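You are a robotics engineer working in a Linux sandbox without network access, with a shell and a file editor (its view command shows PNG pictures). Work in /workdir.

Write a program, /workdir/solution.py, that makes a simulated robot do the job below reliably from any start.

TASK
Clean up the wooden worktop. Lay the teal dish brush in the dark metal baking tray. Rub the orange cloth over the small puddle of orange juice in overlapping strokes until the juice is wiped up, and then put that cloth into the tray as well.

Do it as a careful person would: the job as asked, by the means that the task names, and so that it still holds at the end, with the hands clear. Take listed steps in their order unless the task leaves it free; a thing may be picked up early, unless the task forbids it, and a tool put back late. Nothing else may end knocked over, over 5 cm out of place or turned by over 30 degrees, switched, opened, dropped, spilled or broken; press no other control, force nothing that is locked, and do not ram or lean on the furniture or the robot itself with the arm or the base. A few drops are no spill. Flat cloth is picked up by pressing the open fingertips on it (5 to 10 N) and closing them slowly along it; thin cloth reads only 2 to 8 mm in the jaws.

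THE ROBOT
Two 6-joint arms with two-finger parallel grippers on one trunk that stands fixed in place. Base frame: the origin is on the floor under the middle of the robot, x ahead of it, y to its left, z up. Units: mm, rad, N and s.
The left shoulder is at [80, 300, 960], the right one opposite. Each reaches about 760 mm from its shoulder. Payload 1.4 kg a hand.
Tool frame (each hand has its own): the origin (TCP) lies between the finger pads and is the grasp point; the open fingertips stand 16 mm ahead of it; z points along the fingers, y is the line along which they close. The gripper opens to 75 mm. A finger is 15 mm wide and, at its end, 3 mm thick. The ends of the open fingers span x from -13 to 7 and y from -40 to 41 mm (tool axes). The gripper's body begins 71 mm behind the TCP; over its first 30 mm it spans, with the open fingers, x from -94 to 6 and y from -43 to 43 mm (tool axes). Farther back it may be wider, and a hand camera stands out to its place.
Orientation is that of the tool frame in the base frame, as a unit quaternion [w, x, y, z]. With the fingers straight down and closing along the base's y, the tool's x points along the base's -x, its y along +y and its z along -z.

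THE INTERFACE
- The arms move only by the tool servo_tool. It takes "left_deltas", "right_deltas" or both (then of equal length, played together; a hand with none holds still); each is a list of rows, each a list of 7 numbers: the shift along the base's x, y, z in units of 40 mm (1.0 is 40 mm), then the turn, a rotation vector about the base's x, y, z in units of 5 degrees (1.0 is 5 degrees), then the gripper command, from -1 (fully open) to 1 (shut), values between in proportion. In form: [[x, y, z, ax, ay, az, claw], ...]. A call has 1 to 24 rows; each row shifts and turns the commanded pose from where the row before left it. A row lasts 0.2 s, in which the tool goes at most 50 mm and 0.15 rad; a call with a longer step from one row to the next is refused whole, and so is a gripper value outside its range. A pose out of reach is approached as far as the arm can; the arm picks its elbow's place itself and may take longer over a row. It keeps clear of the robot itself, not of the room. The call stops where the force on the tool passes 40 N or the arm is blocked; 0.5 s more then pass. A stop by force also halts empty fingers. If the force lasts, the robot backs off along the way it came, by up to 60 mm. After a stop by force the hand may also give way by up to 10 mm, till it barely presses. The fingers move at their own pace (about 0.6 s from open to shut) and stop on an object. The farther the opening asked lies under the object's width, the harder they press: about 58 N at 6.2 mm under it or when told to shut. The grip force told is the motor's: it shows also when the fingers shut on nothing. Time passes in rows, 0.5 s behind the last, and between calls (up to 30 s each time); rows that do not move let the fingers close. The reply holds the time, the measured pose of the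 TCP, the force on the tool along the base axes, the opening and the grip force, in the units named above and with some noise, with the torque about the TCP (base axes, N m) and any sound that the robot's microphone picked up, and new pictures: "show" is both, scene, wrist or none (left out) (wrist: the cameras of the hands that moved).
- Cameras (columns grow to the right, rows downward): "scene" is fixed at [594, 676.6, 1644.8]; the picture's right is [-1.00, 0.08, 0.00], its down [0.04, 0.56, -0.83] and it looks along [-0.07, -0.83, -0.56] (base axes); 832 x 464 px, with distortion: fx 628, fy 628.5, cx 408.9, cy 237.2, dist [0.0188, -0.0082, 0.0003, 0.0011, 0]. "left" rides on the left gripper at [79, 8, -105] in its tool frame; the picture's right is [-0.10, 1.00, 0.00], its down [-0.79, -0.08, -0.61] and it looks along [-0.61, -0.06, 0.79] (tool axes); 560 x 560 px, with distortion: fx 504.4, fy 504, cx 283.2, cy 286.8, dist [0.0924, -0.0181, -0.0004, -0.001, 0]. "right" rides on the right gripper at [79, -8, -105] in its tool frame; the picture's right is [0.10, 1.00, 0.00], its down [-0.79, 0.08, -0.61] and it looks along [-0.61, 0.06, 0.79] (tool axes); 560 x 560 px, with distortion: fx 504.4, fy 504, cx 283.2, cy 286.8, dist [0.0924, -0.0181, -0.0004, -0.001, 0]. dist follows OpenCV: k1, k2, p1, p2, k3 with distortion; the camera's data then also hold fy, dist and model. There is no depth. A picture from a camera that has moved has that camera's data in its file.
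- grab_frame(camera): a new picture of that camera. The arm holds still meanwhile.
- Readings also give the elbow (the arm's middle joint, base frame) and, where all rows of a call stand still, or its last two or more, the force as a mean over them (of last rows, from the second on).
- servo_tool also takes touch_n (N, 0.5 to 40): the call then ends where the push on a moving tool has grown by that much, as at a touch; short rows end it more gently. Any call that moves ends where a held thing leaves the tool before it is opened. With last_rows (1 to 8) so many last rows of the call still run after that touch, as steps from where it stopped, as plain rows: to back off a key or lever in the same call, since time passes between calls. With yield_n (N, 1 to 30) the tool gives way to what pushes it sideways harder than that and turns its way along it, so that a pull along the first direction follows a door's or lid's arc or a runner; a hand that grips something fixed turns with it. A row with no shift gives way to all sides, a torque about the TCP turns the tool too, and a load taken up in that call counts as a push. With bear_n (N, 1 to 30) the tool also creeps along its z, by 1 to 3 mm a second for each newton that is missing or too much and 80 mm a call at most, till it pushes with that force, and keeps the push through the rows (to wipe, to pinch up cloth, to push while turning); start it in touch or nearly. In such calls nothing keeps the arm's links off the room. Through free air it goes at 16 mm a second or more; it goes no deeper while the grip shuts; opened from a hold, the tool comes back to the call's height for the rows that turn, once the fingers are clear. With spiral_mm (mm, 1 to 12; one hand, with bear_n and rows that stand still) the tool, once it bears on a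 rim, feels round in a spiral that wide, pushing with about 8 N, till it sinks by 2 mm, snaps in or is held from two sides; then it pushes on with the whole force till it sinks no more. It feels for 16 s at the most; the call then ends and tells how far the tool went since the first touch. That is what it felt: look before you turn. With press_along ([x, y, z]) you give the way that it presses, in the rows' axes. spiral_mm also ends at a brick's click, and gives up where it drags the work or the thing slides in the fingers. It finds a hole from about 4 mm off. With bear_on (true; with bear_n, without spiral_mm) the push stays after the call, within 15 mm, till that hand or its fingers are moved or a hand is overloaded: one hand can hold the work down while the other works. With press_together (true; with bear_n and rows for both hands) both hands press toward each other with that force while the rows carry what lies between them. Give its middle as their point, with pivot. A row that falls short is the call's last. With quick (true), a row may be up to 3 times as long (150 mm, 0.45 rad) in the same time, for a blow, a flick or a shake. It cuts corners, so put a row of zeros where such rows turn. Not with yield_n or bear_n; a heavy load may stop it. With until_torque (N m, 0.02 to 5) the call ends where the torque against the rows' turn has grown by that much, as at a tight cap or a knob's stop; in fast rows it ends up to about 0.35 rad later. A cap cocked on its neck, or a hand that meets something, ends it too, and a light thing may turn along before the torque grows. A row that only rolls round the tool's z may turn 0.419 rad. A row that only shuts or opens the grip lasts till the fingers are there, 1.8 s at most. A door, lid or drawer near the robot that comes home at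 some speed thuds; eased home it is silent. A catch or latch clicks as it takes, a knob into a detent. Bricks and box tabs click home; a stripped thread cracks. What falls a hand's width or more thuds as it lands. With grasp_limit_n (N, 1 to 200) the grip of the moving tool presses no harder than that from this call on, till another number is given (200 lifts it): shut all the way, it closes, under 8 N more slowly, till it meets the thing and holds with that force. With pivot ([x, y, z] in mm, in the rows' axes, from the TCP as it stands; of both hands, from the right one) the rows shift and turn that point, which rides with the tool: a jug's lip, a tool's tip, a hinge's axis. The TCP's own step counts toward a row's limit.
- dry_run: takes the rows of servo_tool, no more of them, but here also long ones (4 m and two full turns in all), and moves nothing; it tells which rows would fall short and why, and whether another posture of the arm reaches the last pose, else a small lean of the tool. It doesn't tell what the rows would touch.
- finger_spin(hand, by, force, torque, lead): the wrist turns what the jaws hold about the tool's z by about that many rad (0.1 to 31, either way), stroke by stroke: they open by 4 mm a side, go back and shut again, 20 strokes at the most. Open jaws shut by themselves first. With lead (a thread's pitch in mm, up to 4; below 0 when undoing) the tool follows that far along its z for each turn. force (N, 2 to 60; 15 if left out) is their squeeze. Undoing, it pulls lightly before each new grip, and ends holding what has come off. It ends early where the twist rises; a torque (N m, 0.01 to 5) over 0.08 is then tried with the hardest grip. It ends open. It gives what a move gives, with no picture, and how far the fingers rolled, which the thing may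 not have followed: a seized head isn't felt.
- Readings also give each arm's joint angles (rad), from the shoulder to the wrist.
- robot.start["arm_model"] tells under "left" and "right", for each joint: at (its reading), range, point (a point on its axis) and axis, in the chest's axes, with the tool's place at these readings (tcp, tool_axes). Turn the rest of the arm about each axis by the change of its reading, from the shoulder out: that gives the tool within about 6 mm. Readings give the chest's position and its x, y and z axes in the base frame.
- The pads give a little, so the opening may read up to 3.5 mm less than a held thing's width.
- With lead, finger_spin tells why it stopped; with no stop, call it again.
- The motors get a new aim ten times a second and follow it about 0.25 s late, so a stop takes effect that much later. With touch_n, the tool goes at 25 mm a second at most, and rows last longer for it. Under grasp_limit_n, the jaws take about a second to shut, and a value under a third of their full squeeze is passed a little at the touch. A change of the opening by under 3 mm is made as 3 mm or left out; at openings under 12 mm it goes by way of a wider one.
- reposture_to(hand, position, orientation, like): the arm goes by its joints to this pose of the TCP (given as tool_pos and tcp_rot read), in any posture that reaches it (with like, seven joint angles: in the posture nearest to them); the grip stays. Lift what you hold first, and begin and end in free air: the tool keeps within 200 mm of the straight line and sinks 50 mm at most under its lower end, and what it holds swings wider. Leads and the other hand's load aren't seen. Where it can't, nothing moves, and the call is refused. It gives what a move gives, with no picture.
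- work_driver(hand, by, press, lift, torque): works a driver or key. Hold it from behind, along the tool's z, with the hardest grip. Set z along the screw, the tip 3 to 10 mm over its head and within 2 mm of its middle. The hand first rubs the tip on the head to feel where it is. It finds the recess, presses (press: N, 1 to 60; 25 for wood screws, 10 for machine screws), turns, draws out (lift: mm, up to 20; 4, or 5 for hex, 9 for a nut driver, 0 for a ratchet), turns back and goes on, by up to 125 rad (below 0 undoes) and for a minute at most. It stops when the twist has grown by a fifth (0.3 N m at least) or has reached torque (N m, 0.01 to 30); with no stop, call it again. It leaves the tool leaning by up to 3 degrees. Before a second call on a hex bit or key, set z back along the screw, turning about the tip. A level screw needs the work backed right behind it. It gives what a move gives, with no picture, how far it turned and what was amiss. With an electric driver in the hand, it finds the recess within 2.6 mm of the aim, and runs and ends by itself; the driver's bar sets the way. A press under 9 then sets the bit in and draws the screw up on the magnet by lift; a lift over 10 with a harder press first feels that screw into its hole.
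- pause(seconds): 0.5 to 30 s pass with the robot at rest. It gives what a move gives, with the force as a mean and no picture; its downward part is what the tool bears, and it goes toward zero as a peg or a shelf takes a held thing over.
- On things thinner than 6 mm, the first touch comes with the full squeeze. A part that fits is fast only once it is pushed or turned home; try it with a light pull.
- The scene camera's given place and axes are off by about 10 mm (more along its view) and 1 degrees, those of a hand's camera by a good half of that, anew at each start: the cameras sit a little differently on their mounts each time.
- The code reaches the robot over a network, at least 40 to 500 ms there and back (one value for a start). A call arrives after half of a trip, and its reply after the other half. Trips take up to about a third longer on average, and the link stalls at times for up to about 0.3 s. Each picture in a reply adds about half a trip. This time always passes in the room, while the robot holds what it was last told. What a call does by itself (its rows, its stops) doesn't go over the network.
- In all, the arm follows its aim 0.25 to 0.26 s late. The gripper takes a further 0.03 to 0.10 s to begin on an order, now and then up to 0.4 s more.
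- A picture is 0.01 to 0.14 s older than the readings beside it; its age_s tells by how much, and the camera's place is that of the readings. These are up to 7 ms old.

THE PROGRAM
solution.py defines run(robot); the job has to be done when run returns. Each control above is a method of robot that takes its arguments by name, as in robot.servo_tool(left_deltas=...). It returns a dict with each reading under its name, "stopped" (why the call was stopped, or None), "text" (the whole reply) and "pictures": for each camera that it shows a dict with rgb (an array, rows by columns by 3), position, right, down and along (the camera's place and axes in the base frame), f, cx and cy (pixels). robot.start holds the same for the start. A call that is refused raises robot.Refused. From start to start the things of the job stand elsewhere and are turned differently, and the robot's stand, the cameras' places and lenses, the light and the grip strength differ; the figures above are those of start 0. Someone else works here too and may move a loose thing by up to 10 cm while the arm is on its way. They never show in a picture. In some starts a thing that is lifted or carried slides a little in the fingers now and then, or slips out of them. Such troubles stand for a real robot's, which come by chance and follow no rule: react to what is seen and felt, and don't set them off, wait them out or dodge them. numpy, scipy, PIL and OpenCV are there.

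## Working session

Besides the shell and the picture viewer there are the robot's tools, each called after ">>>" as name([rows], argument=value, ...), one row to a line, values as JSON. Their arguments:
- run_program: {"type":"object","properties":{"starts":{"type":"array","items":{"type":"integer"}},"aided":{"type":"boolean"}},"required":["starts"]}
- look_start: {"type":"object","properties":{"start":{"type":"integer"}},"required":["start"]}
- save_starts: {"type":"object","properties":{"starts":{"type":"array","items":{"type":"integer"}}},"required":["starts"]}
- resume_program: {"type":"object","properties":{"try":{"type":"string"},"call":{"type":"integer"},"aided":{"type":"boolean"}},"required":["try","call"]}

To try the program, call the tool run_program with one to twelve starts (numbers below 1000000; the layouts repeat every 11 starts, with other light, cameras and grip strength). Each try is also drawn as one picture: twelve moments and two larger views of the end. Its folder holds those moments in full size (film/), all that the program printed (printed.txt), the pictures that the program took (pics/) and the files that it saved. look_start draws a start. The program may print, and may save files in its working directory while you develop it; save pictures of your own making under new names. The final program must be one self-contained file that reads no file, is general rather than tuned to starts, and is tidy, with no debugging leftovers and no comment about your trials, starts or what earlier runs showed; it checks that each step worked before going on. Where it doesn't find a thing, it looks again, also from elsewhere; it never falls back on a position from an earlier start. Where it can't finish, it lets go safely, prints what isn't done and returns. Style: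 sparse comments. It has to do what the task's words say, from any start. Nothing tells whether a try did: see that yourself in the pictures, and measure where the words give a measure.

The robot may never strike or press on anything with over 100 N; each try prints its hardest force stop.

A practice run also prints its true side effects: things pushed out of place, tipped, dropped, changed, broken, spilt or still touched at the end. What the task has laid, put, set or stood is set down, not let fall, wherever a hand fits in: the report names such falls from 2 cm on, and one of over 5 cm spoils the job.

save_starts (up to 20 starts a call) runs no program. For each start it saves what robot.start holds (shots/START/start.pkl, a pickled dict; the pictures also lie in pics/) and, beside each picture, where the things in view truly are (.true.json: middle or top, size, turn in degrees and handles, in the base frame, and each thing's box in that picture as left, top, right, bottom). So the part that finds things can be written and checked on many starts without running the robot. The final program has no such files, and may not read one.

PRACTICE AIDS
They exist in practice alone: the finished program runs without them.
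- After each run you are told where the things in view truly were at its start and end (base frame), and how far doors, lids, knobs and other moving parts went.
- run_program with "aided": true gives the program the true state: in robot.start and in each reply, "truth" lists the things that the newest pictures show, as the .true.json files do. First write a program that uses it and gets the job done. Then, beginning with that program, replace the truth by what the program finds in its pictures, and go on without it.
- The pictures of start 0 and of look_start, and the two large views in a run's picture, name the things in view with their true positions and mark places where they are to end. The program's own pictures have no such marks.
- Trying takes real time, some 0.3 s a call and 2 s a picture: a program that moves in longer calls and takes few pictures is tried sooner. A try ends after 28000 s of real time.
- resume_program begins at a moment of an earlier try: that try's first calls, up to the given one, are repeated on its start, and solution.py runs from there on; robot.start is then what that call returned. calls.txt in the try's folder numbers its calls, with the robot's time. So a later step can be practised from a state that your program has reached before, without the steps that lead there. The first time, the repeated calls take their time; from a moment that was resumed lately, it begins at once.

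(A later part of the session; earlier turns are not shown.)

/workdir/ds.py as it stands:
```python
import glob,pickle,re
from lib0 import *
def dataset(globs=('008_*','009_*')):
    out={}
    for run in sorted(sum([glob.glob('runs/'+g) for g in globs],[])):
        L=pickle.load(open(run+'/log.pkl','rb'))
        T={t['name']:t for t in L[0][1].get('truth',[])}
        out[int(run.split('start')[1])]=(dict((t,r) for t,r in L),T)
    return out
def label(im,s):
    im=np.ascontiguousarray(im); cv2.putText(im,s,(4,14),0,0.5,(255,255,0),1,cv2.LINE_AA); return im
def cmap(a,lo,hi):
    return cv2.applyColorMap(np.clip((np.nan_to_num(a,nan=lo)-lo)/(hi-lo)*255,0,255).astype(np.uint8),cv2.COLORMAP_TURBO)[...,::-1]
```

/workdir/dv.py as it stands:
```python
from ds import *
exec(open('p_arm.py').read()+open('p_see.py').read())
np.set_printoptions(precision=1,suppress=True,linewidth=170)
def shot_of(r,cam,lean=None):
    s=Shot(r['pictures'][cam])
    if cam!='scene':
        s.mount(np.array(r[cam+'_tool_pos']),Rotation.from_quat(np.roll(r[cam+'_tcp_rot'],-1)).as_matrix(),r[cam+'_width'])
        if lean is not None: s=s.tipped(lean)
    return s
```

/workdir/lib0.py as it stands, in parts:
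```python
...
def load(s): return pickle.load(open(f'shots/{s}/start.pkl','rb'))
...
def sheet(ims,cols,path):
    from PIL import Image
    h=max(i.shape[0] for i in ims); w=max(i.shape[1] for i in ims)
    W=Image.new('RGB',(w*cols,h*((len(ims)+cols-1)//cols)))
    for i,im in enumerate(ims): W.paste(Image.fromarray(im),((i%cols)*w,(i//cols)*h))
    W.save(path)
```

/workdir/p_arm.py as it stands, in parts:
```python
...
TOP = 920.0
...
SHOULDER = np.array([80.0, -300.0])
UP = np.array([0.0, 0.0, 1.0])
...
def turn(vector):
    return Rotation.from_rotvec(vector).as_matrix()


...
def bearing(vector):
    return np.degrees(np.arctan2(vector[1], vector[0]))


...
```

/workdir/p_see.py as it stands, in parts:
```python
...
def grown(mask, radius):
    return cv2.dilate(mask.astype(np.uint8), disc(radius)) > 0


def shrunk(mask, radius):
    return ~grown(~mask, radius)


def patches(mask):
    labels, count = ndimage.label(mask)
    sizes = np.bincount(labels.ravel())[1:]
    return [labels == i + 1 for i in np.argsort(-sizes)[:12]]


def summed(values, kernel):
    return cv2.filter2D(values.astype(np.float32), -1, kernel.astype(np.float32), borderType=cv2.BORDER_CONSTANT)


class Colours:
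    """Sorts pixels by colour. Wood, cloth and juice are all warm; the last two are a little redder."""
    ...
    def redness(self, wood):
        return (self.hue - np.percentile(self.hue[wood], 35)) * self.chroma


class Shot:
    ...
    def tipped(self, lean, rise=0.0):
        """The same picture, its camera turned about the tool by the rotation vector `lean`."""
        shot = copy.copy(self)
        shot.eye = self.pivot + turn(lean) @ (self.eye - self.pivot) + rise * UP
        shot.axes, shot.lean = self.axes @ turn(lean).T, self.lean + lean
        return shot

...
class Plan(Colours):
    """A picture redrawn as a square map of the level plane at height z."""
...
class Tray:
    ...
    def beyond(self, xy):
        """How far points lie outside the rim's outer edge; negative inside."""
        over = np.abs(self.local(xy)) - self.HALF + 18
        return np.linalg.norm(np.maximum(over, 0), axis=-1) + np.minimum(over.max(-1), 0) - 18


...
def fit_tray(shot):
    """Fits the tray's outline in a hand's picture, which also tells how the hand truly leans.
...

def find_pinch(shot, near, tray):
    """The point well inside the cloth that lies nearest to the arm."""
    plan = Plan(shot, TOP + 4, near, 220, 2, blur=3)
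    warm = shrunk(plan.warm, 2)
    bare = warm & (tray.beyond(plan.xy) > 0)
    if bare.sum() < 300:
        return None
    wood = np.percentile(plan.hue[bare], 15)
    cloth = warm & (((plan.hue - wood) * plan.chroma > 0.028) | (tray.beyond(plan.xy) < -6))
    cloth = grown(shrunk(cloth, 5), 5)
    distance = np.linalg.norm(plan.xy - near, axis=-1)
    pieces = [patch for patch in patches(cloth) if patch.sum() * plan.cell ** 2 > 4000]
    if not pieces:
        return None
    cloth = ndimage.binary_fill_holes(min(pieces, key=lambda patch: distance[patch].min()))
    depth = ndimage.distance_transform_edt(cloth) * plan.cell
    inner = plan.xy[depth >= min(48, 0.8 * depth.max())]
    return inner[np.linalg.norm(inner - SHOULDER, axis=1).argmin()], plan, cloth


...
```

View /workdir/pics/a.png

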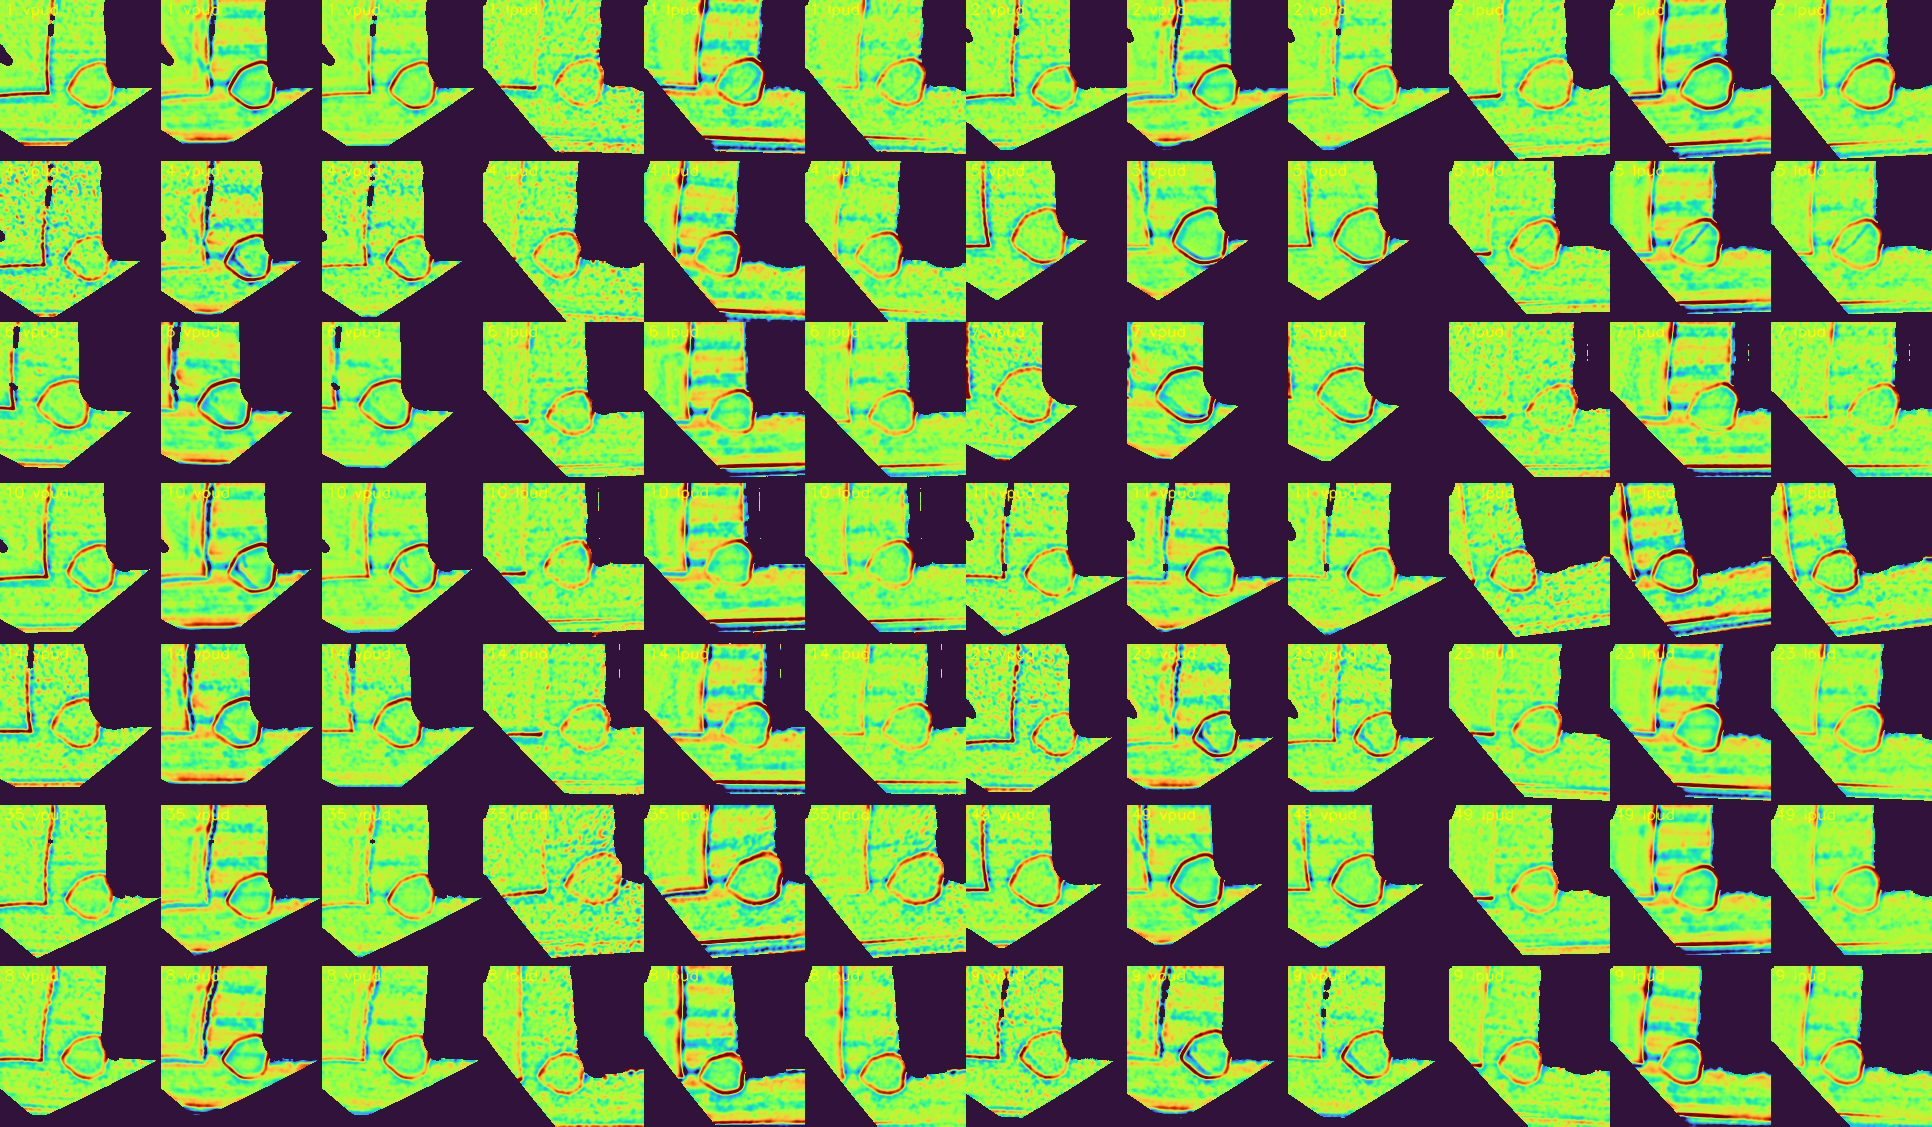

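```bash
cd /workdir && python3 - <<'E'
s=open('p_see.py').read()
i=s.index('def find_pinch')
s=s[:i]+'''def find_pinch(shot, near, wood, tray):
    """The point well inside the cloth that lies nearest to the arm; `wood` is the wood's hue."""
    plan = Plan(shot, TOP + 4, near, 220, 2, blur=3)
    warm = shrunk(plan.warm, 2)
    if not warm.any():
        return None
    look = (plan.hue - wood) * plan.chroma + 0.03 * (plan.light - np.median(plan.light[warm]))
    cloth = warm & ((look > LIMIT) | (tray.beyond(plan.xy) < -6))
    cloth = grown(shrunk(shrunk(grown(cloth, 2), 2), 6), 6)
    distance = np.linalg.norm(plan.xy - near, axis=-1)
    pieces = [patch for patch in patches(cloth) if patch.sum() * plan.cell ** 2 > 4000]
    if not pieces:
        return None
    cloth = ndimage.binary_fill_holes(min(pieces, key=lambda patch: distance[patch].min()))
    depth = ndimage.distance_transform_edt(cloth) * plan.cell
    inner = plan.xy[depth >= min(46, 0.8 * depth.max())]
    return inner[np.linalg.norm(inner - SHOULDER, axis=1).argmin()], plan, cloth, look


def wet_rims(shot, near, reach):
    """Marks thin pale, reddish lines: the rims of puddles and drops. Also gives where wood shows."""
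    plan = Plan(shot, TOP + 1, near, reach, 1.25)
    warm = shrunk(plan.warm, 2)
    if warm.sum() < 500:
        return plan, np.zeros_like(warm), warm
    look = (plan.redness(warm) - 0.2 * plan.chroma) * warm
    fine, wide = (ndimage.gaussian_filter(look, s) / (ndimage.gaussian_filter(1.0 * warm, s) + 1e-4) for s in (1.2, 3.2))
    ridge = (fine - wide) * warm
    noise = 1.5 * np.median(np.abs(ridge[warm]))
    labels, _ = ndimage.label(ridge > max(0.005, 2 * noise), np.ones((3, 3)))
    weight = np.bincount(labels.ravel(), ridge.ravel())
    return plan, (labels > 0) & (weight[labels] > max(0.15, 60 * noise)), warm


def find_puddle(shot, near):
    """Points on a closed wet rim of puddle size."""
    plan, rims, warm = wet_rims(shot, near, 180)
    beside = grown(rims, 4) & warm
    radius = np.hypot(*np.mgrid[-40:41, -40:41]) * plan.cell
    best = -1, None, 0
    for size in range(18, 48, 3):
        ring, core = np.abs(radius - size) < 1.5, radius < size - 12
        share = summed(warm, ring / ring.sum())
        score = summed(beside, ring / ring.sum()) / np.maximum(share, 0.7) - summed(beside | ~warm, core / core.sum())
        if score.max() > best[0]:
            best = score.max(), plan.xy[score > score.max() - 0.02].mean(0), size
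    score, centre, size = best
    return score, plan.xy[rims & (np.linalg.norm(plan.xy - centre, axis=-1) < size + 9)], plan, rims
'''
open('p_see.py','w').write(s)
E
cat > t10.py <<'E'
from dv import *
import dv,time,sys
dv.LIMIT=0.016
D=dataset(); ims=[]
def draw(plan,im,pts,c=(255,255,255),r=2):
    im=np.ascontiguousarray(im)
    for p in np.atleast_2d(pts):
        q=(p-plan.xy[0,0])/plan.cell; cv2.circle(im,(int(q[1]),int(q[0])),r,c,-1)
    return im
for s,(L,T) in D.items():
    tray,sh=fit_tray(shot_of(L['vtray0'],'right')); lean=sh.lean
    c=Colours(sh.rgb); wood=np.median(c.hue[c.warm&(c.light>4.2)])
    tr=np.array(T['baking tray']['centre'][:2]); cl=np.array(T['orange face cloth']['centre'][:2]); out=[]
    for tag,cam,near in (('vpud','right',tr+[-145,130]),('lpud','left',tr+[-145,130]),('vtray0','right',tr+[-145,30]),('vcloth0','right',cl-50),('vbrush0','right',tr+[-100,-150]),('cpre','right',cl-50),('vcloth','right',cl-50)):
        f=find_puddle(shot_of(L[tag],cam,lean if cam=='right' else None),near)
        sc,pts,plan,red=f; out.append('%.2f %s'%(sc,((pts.max(0)+pts.min(0))/2-tr).round() if sc>.75 else '')+(str(np.ptp(pts,axis=0).round()) if sc>.75 and tag=='vpud' else ''))
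        if tag in('vpud','lpud'): ims.append(label(draw(plan,(np.dstack([red,plan.warm*.5,plan.seen*.5])*255).astype(np.uint8),pts,r=0)[::-1,::-1][34:255,34:255],'%d %s'%(s,tag)))
    for tag in ('vcloth0','cpre'):
        f=find_pinch(shot_of(L[tag],'right',lean),cl-50,wood,tray)
        if f is None: out.append('None'); continue
        im=cmap(np.where(f[1].warm,f[3],-1),-0.04,0.07).copy(); im[f[2]&~shrunk(f[2],1)]=0
        out.append(str((f[0]-cl).round())); ims.append(label(draw(f[1],im,f[0],(255,255,255),4)[::-1,::-1],'%d %s'%(s,tag)))
    print(s,' | '.join(out))
sheet(ims,8,'pics/a.png')
E
python3 t10.py
```

```text
1 1.00 [-140.  131.][60. 59.] | 1.00 [-138.  121.] | 1.00 [-145.  125.] | 0.66  | 0.00  | 0.69  | 0.93 [-162.  135.] | [-50. -56.] | [-52. -38.]
2 1.00 [-137.  132.][59. 59.] | 1.00 [-139.  120.] | 0.78 [-142.  125.] | 0.68  | 0.26  | 0.70  | 0.85 [-132.  124.] | [-48. -54.] | [-46. -50.]
4 1.00 [-152.  132.][59. 59.] | 1.00 [-152.  148.] | 0.59  | 0.69  | 0.25  | 0.67  | 0.80 [-154.  134.] | [-66. -54.] | [-66. -28.]
5 1.00 [-138.  147.][66. 69.] | 1.00 [-138.  133.] | 0.68  | 0.64  | 0.41  | 0.66  | 0.92 [-159.  134.] | [-50. -32.] | [-50. -40.]
6 1.00 [-145.  149.][60. 62.] | 1.00 [-148.  131.] | 0.58  | 0.72  | 0.27  | 0.79 [ 34. 220.] | 0.84 [-146.  125.] | [-60. -34.] | [-54. -38.]
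7 1.00 [-136.  159.][68. 70.] | 0.79 [-140.  112.] | 0.55  | 0.65  | 0.20  | 0.76 [  6. 205.] | 0.70  | [-60. -36.] | [-68. -46.]
10 1.00 [-139.  128.][62. 61.] | 0.90 [-136.  134.] | 1.00 [-149.  128.] | 0.69  | 0.30  | 0.70  | 0.96 [-151.  138.] | [-52. -58.] | [-50. -60.]
11 1.00 [-146.  131.][62. 62.] | 1.00 [-144.  160.] | 0.64  | 0.65  | 0.35  | 0.70  | 0.76 [-166.  131.] | [-60. -56.] | [-58. -54.]
14 1.00 [-139.  146.][62. 61.] | 1.00 [-138.  112.] | 0.92 [-143.  135.] | 0.69  | 0.41  | 0.65  | 0.99 [-141.  140.] | [-52. -36.] | [-50. -36.]
23 1.00 [-146.  131.][56. 58.] | 1.00 [-141.  131.] | 0.90 [-147.  125.] | 0.66  | 0.27  | 0.68  | 0.84 [-150.  134.] | [-56. -54.] | [-56. -40.]
35 1.00 [-141.  131.][60. 61.] | 0.99 [-127.  102.] | 0.69  | 0.68  | 0.29  | 0.68  | 0.95 [-137.  125.] | [-54. -58.] | [-56. -40.]
49 1.00 [-139.  149.][64. 65.] | 1.00 [-139.  134.] | 0.73  | 0.72  | 0.41  | 0.66  | 0.91 [-149.  135.] | [-54. -30.] | [-54. -36.]
8 1.00 [-141.  136.][60. 60.] | 1.00 [-169.  143.] | 0.86 [-129.  132.] | 0.68  | 0.40  | 0.67  | 1.00 [-140.  125.] | [-52. -52.] | [-54. -40.]
9 1.00 [-145.  139.][60. 62.] | 1.00 [-154.  151.] | 0.71  | 0.65  | 0.45  | 0.70  | 1.00 [-141.  126.] | [-58. -50.] | [-54. -50.]
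```

View /workdir/pics/a.png

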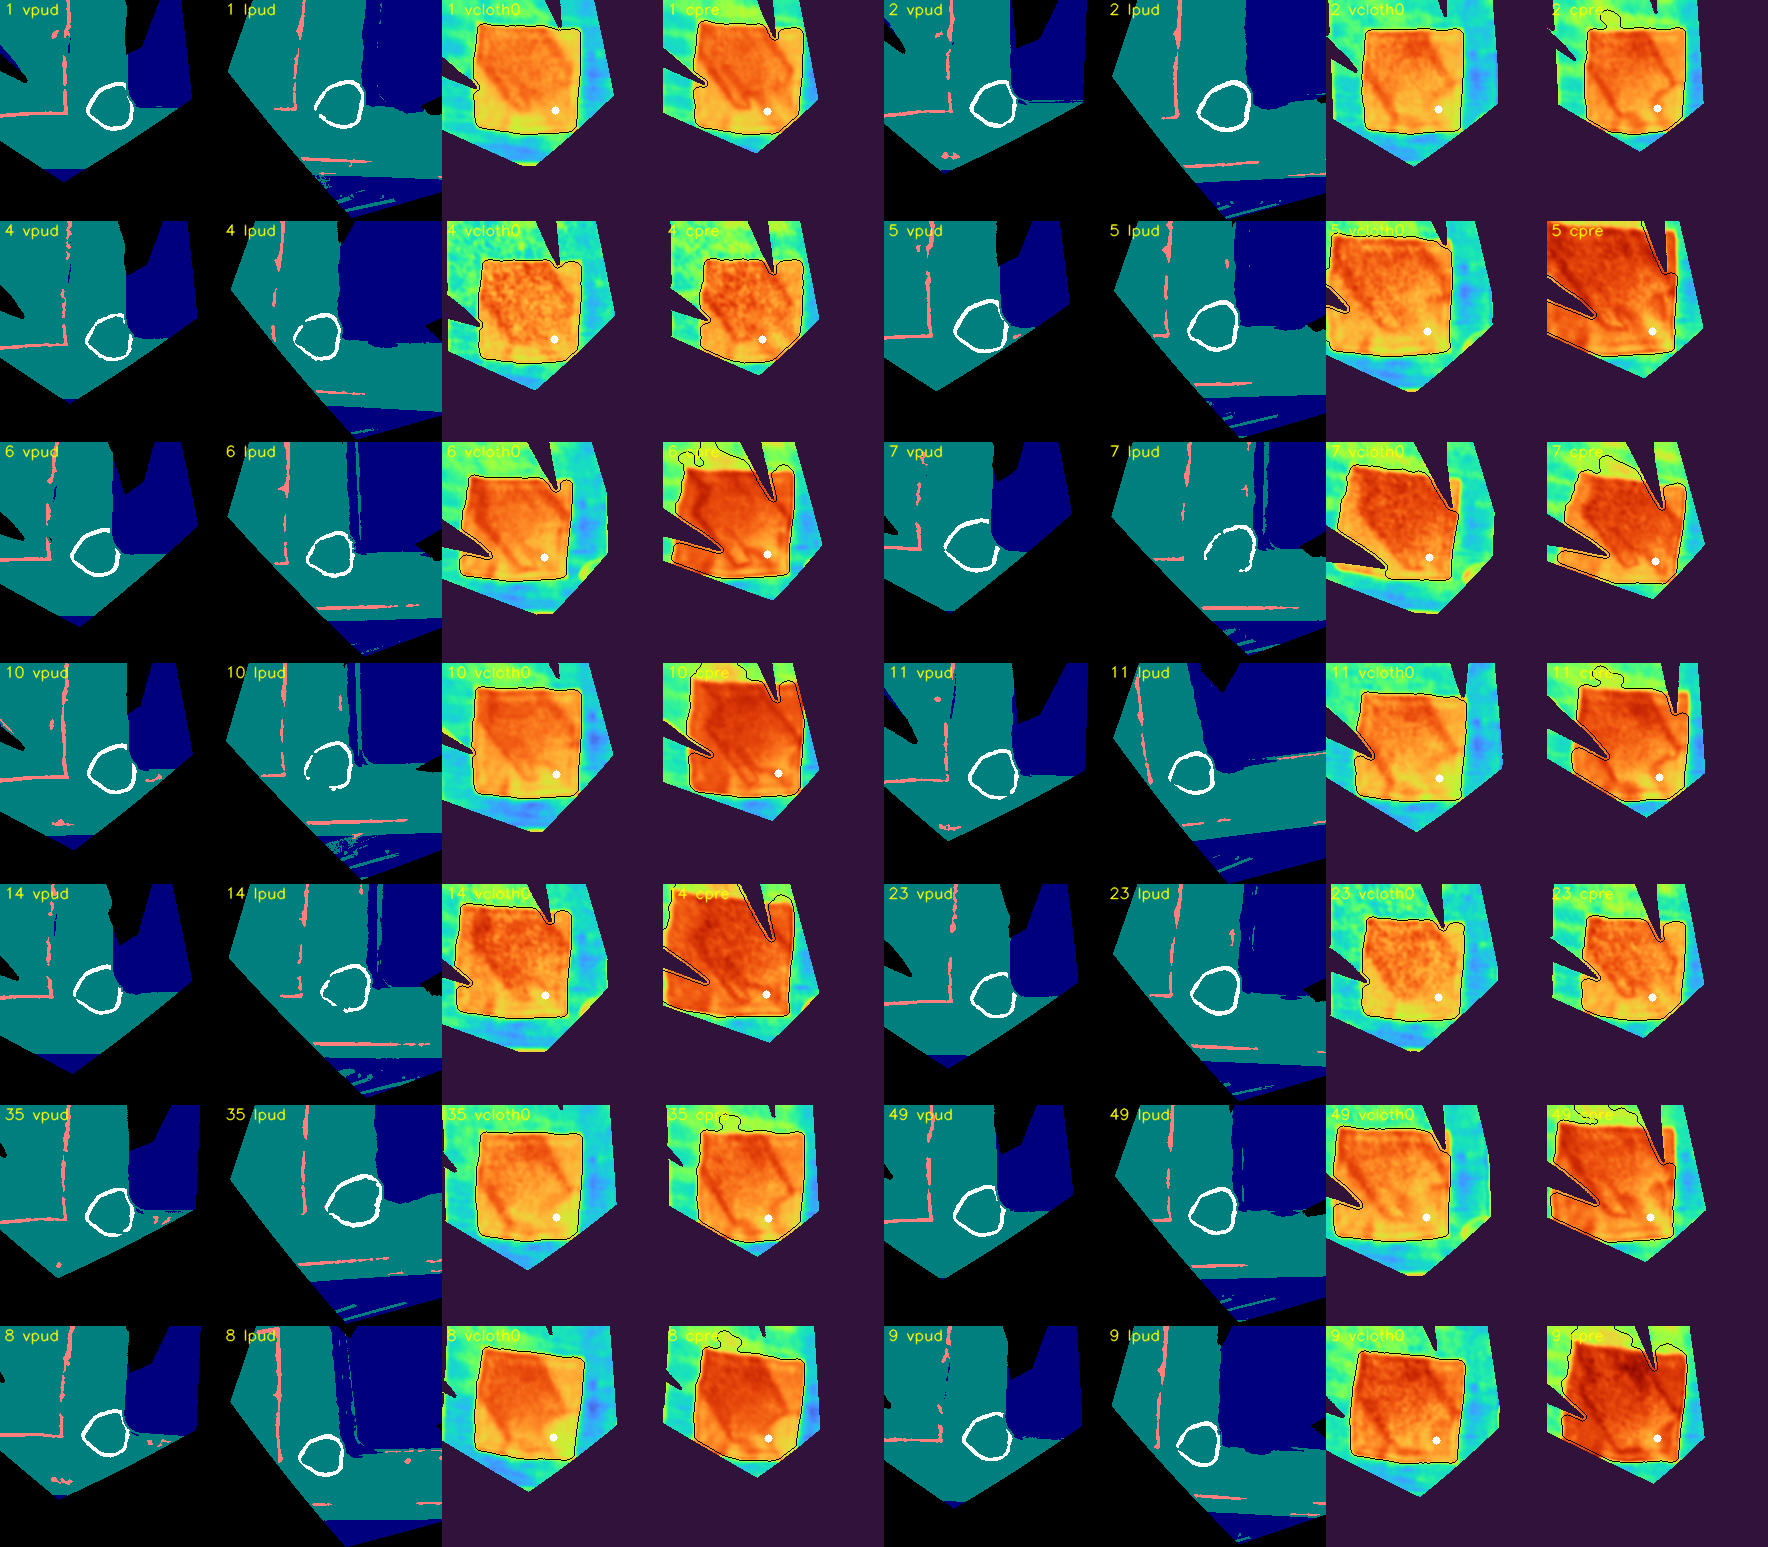

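```bash
cd /workdir && cat > t12.py <<'E'
from dv import *
import dv
dv.LIMIT=0.016
D=dataset()
def hd(r): return bearing(np.array(r['right_tool_pos'][:2])-[60,-300])
def Rof(r): return Rotation.from_quat(np.roll(r['right_tcp_rot'],-1)).as_matrix()
for s,(L,T) in D.items():
    s0=shot_of(L['vtray0'],'right'); tray,sh=fit_tray(s0); lean=sh.lean; rise=sh.eye[2]-s0.tipped(lean).eye[2]
    c=Colours(sh.rgb); wood=np.median(c.hue[c.warm&(c.light>4.2)])
    tr=np.array(T['baking tray']['centre'][:2]); cl=np.array(T['orange face cloth']['centre'][:2]); out=[]
    for mode in ('none','base','head','head+rise'):
        def cor(tag):
            r=L[tag]; l={'none':0*lean,'base':lean}.get(mode,turn(np.radians(hd(r)-hd(L['vtray0']))*UP)@lean)
            return shot_of(r,'right').tipped(l,rise if 'rise' in mode else 0)
        pts=find_puddle(cor('vpud'),tr+[-145,130])[1]
        out.append('%4.0f %4.0f d%2.0f'%(*((pts.max(0)+pts.min(0))/2-tr),np.ptp(pts,axis=0).mean())+' c%4.0f %4.0f'%tuple(find_pinch(cor('vcloth0'),cl-50,wood,tray)[0]-cl))
    print('%2d'%s,np.degrees(lean[:2]),'%3.0f'%rise,(tray.centre-tr).round(),' | '.join(out))
    if s in (1,7): print([ (t,np.round(L[t]['right_joint angles'],2),L[t]['right_tool_pos']) for t in ('vtray0','vpud','vcloth0')])
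E
python3 t12.py
```

```text
 1 [ 1.6 -0.5]   6 [ 5. -6.] -141  127 d59 c -52  -60 | -140  131 d59 c -50  -56 | -141  131 d59 c -52  -56 | -136  132 d62 c -48  -54
[('vtray0', array([0.1, 0.4, 0. , 0.9, 1.5, 1.5, 0.2]), [437.9, -228.5, 1074.4]), ('vpud', array([0.5, 0.7, 0. , 0.7, 1.5, 1.6, 0. ]), [460.3, -92.9, 1028.6]), ('vcloth0', array([0.6, 0.7, 0. , 0.5, 1.4, 1.6, 0. ]), [457.0, -25.8, 1058.0])]
 2 [ 0.5 -2.6]   9 [18.  1.] -143  130 d57 c -56  -56 | -137  132 d59 c -48  -54 | -137  133 d59 c -50  -52 | -129  136 d61 c -42  -50
 4 [-0.2 -1.5]   5 [-3.  4.] -155  132 d58 c -70  -54 | -152  132 d59 c -66  -54 | -152  132 d59 c -66  -54 | -149  134 d61 c -62  -52
 5 [-0.9  4.5] -15 [-1.  3.] -128  149 d69 c -38  -26 | -138  147 d68 c -50  -32 | -138  144 d68 c -50  -36 | -146  139 d62 c -58  -42
 6 [-5.1  2.5]  -2 [6. 5.] -137  161 d66 c -50  -20 | -145  149 d61 c -60  -34 | -142  148 d62 c -56  -34 | -143  147 d61 c -58  -36
 7 [-3.4  3.8]  -4 [-1. -3.] -126  168 d72 c -48  -24 | -136  159 d69 c -60  -36 | -134  156 d69 c -58  -38 | -137  154 d67 c -60  -40
[('vtray0', array([0.2, 0.4, 0. , 0.9, 1.5, 1.5, 0.2]), [434.4, -191.0, 1074.9]), ('vpud', array([0.6, 0.8, 0. , 0.6, 1.4, 1.6, 0. ]), [472.4, -39.9, 1032.0]), ('vcloth0', array([0.7, 0.8, 0. , 0.5, 1.3, 1.6, 0. ]), [453.1, 15.1, 1049.1])]
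10 [ 0.6 -0.5]   1 [-0. -5.] -141  127 d61 c -54  -60 | -139  128 d62 c -52  -58 | -140  129 d62 c -54  -58 | -139  129 d62 c -52  -58
11 [-2.   0.1]  -5 [-2. -7.] -146  136 d63 c -58  -52 | -146  131 d62 c -60  -56 | -145  132 d63 c -58  -56 | -149  131 d61 c -60  -58
14 [0.5 2.4]   3 [6. 6.] -133  146 d62 c -46  -34 | -139  146 d62 c -52  -36 | -139  144 d61 c -52  -38 | -136  146 d62 c -50  -36
23 [ 0.6 -0.5]  13 [ 7. -1.] -147  130 d57 c -58  -54 | -146  131 d57 c -56  -54 | -146  132 d58 c -58  -54 | -137  137 d61 c -50  -46
35 [ 0.8 -2.9]  -0 [ 6. -2.] -149  129 d59 c -62  -60 | -141  131 d61 c -54  -58 | -142  132 d62 c -54  -56 | -142  132 d61 c -54  -56
49 [-1.5  4.2]  -6 [4. 8.] -129  153 d67 c -42  -22 | -139  149 d64 c -54  -30 | -138  146 d64 c -52  -32 | -142  144 d62 c -56  -36
 8 [ 0.3 -2.8]   3 [14. -8.] -148  135 d58 c -58  -54 | -141  136 d60 c -52  -52 | -141  138 d60 c -52  -50 | -139  139 d61 c -48  -48
 9 [-1.5 -0.1]  -3 [ 5. -4.] -145  142 d61 c -58  -46 | -145  139 d61 c -58  -50 | -144  140 d62 c -56  -48 | -146  138 d61 c -58  -50
```

```bash
cd /workdir && python3 - <<'E'
import pickle,numpy as np
L=pickle.load(open('runs/007_start0/log.pkl','rb'))
for t,r in L: print(t,r['clock'],r['right_tool_pos'],r['right_width'],r['right_grip_force'],(r['stopped'] or '')[:30] if 'stopped' in r else '')
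print(L[0][1]['arm_model']['right']['range'])
E
head -30 runs/007_start0/calls.txt | cut -c1-200
```

```text
start 0.0 [244.4, -602.3, 881.2] 75.0 0.1 
up 1.8 [221.2, -601.8, 1031.9] 75.0 0.0 
vtray 8.4 [528.6, -254.9, 1159.9] 75.0 0.1 
vbrush 10.2 [502.8, -412.6, 1109.2] 75.0 0.1 
bpre 13.6 [511.7, -456.0, 1003.2] 75.0 0.1 
bnear 15.3 [560.7, -450.1, 965.7] 54.9 0.0 
btouch 939.8 17.7 [558.6, -450.5, 939.8] 54.9 0.1 
bgrip 20.1 [561.2, -452.2, 943.1] 15.2 58.3 
blift 21.6 [560.4, -450.8, 985.0] 15.2 58.2 
bover 24.0 [597.6, -370.1, 990.3] 0.0 44.3 stopped in row 7 (right hand):
bset 942.4 28.7 [644.9, -308.9, 942.4] 0.0 44.9 
bopen 31.3 [649.2, -309.4, 944.3] 41.9 0.1 
bout 33.0 [609.9, -308.2, 1007.3] 41.9 0.1 
vpud 35.0 [504.4, -140.3, 1025.0] 75.0 0.1 
vcloth 39.5 [506.5, -74.9, 1119.2] 75.0 0.1 
cpre 42.1 [540.7, -46.5, 1007.9] 75.0 0.0 
cnear 43.6 [576.2, -28.0, 966.7] 75.0 0.1 
ctouch 943.0 45.8 [576.1, -27.3, 943.0] 75.0 0.0 
cpress 46.8 [575.4, -27.4, 942.3] 75.0 0.1 
cpinch 54.9 [574.3, -28.0, 941.1] 5.3 13.8 
clift 56.6 [577.1, -27.6, 966.3] 5.0 14.7 
chang 61.1 [662.9, -258.9, 1178.9] 5.0 13.4 
lpud 64.5 [662.9, -259.4, 1179.2] 5.0 14.0 
wover 74.3 [540.5, -118.6, 979.7] 5.0 13.6 
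wtouch 943.4 76.8 [537.6, -119.8, 943.4] 5.0 13.8 
s 78.6 [583.7, -101.0, 944.3] 5.0 13.6 
s 81.0 [502.3, -101.1, 944.0] 5.0 13.2 
s 83.5 [582.4, -114.4, 945.7] 5.0 13.5 
s 85.8 [501.0, -117.3, 944.0] 5.0 13.0 
s 88.3 [582.1, -130.4, 945.4] 5.0 13.8 
s 90.7 [502.5, -131.1, 943.7] 5.0 13.5 
s 93.2 [582.1, -140.2, 945.2] 5.0 13.0 
s 95.6 [502.5, -141.4, 943.8] 5.0 13.5 
chang 101.6 [660.3, -261.3, 1171.2] 5.0 12.9 
lpud2 104.7 [660.8, -261.8, 1172.1] 5.0 13.8 
lay 109.2 [707.2, -265.3, 1159.8] 5.0 13.6 
lay 110.8 [703.7, -265.9, 1092.9] 5.0 13.4 
lay 112.5 [666.3, -267.7, 1038.6] 5.0 13.3 
lay 114.3 [626.8, -268.6, 974.1] 5.0 13.4 
vtray 121.0 [531.8, -254.7, 1155.0] 75.0 0.1 
vpud 126.7 [503.9, -142.5, 1025.3] 75.0 0.1 
[[-2.58309, 3.01942], [-1.53589, 2.05949], [0.0, 0.0], [0.03491, 3.05433], [-1.53589, 1.53589], [0.03491, 3.10669], [-2.05949, 2.05949]]
1 1.8 s servo_tool
2 3.6 s servo_tool
3 3.6 s grab_frame
4 8.4 s servo_tool
5 8.5 s grab_frame
6 8.6 s grab_frame
7 10.2 s servo_tool
8 10.3 s grab_frame
9 13.6 s servo_tool
10 13.7 s grab_frame
11 15.3 s servo_tool
12 15.3 s grab_frame
13 16.9 s servo_tool
14 17.7 s servo_tool
15 18.5 s servo_tool
16 20.1 s servo_tool
17 20.1 s grab_frame
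18 21.6 s servo_tool
19 21.7 s grab_frame
20 24.0 s servo_tool
21 24.0 s grab_frame
22 24.1 s grab_frame
23 26.6 s servo_tool
24 27.9 s servo_tool
25 28.7 s servo_tool
26 29.5 s servo_tool
27 31.3 s servo_tool
28 33.0 s servo_tool
29 33.1 s grab_frame
30 33.2 s grab_frame
```

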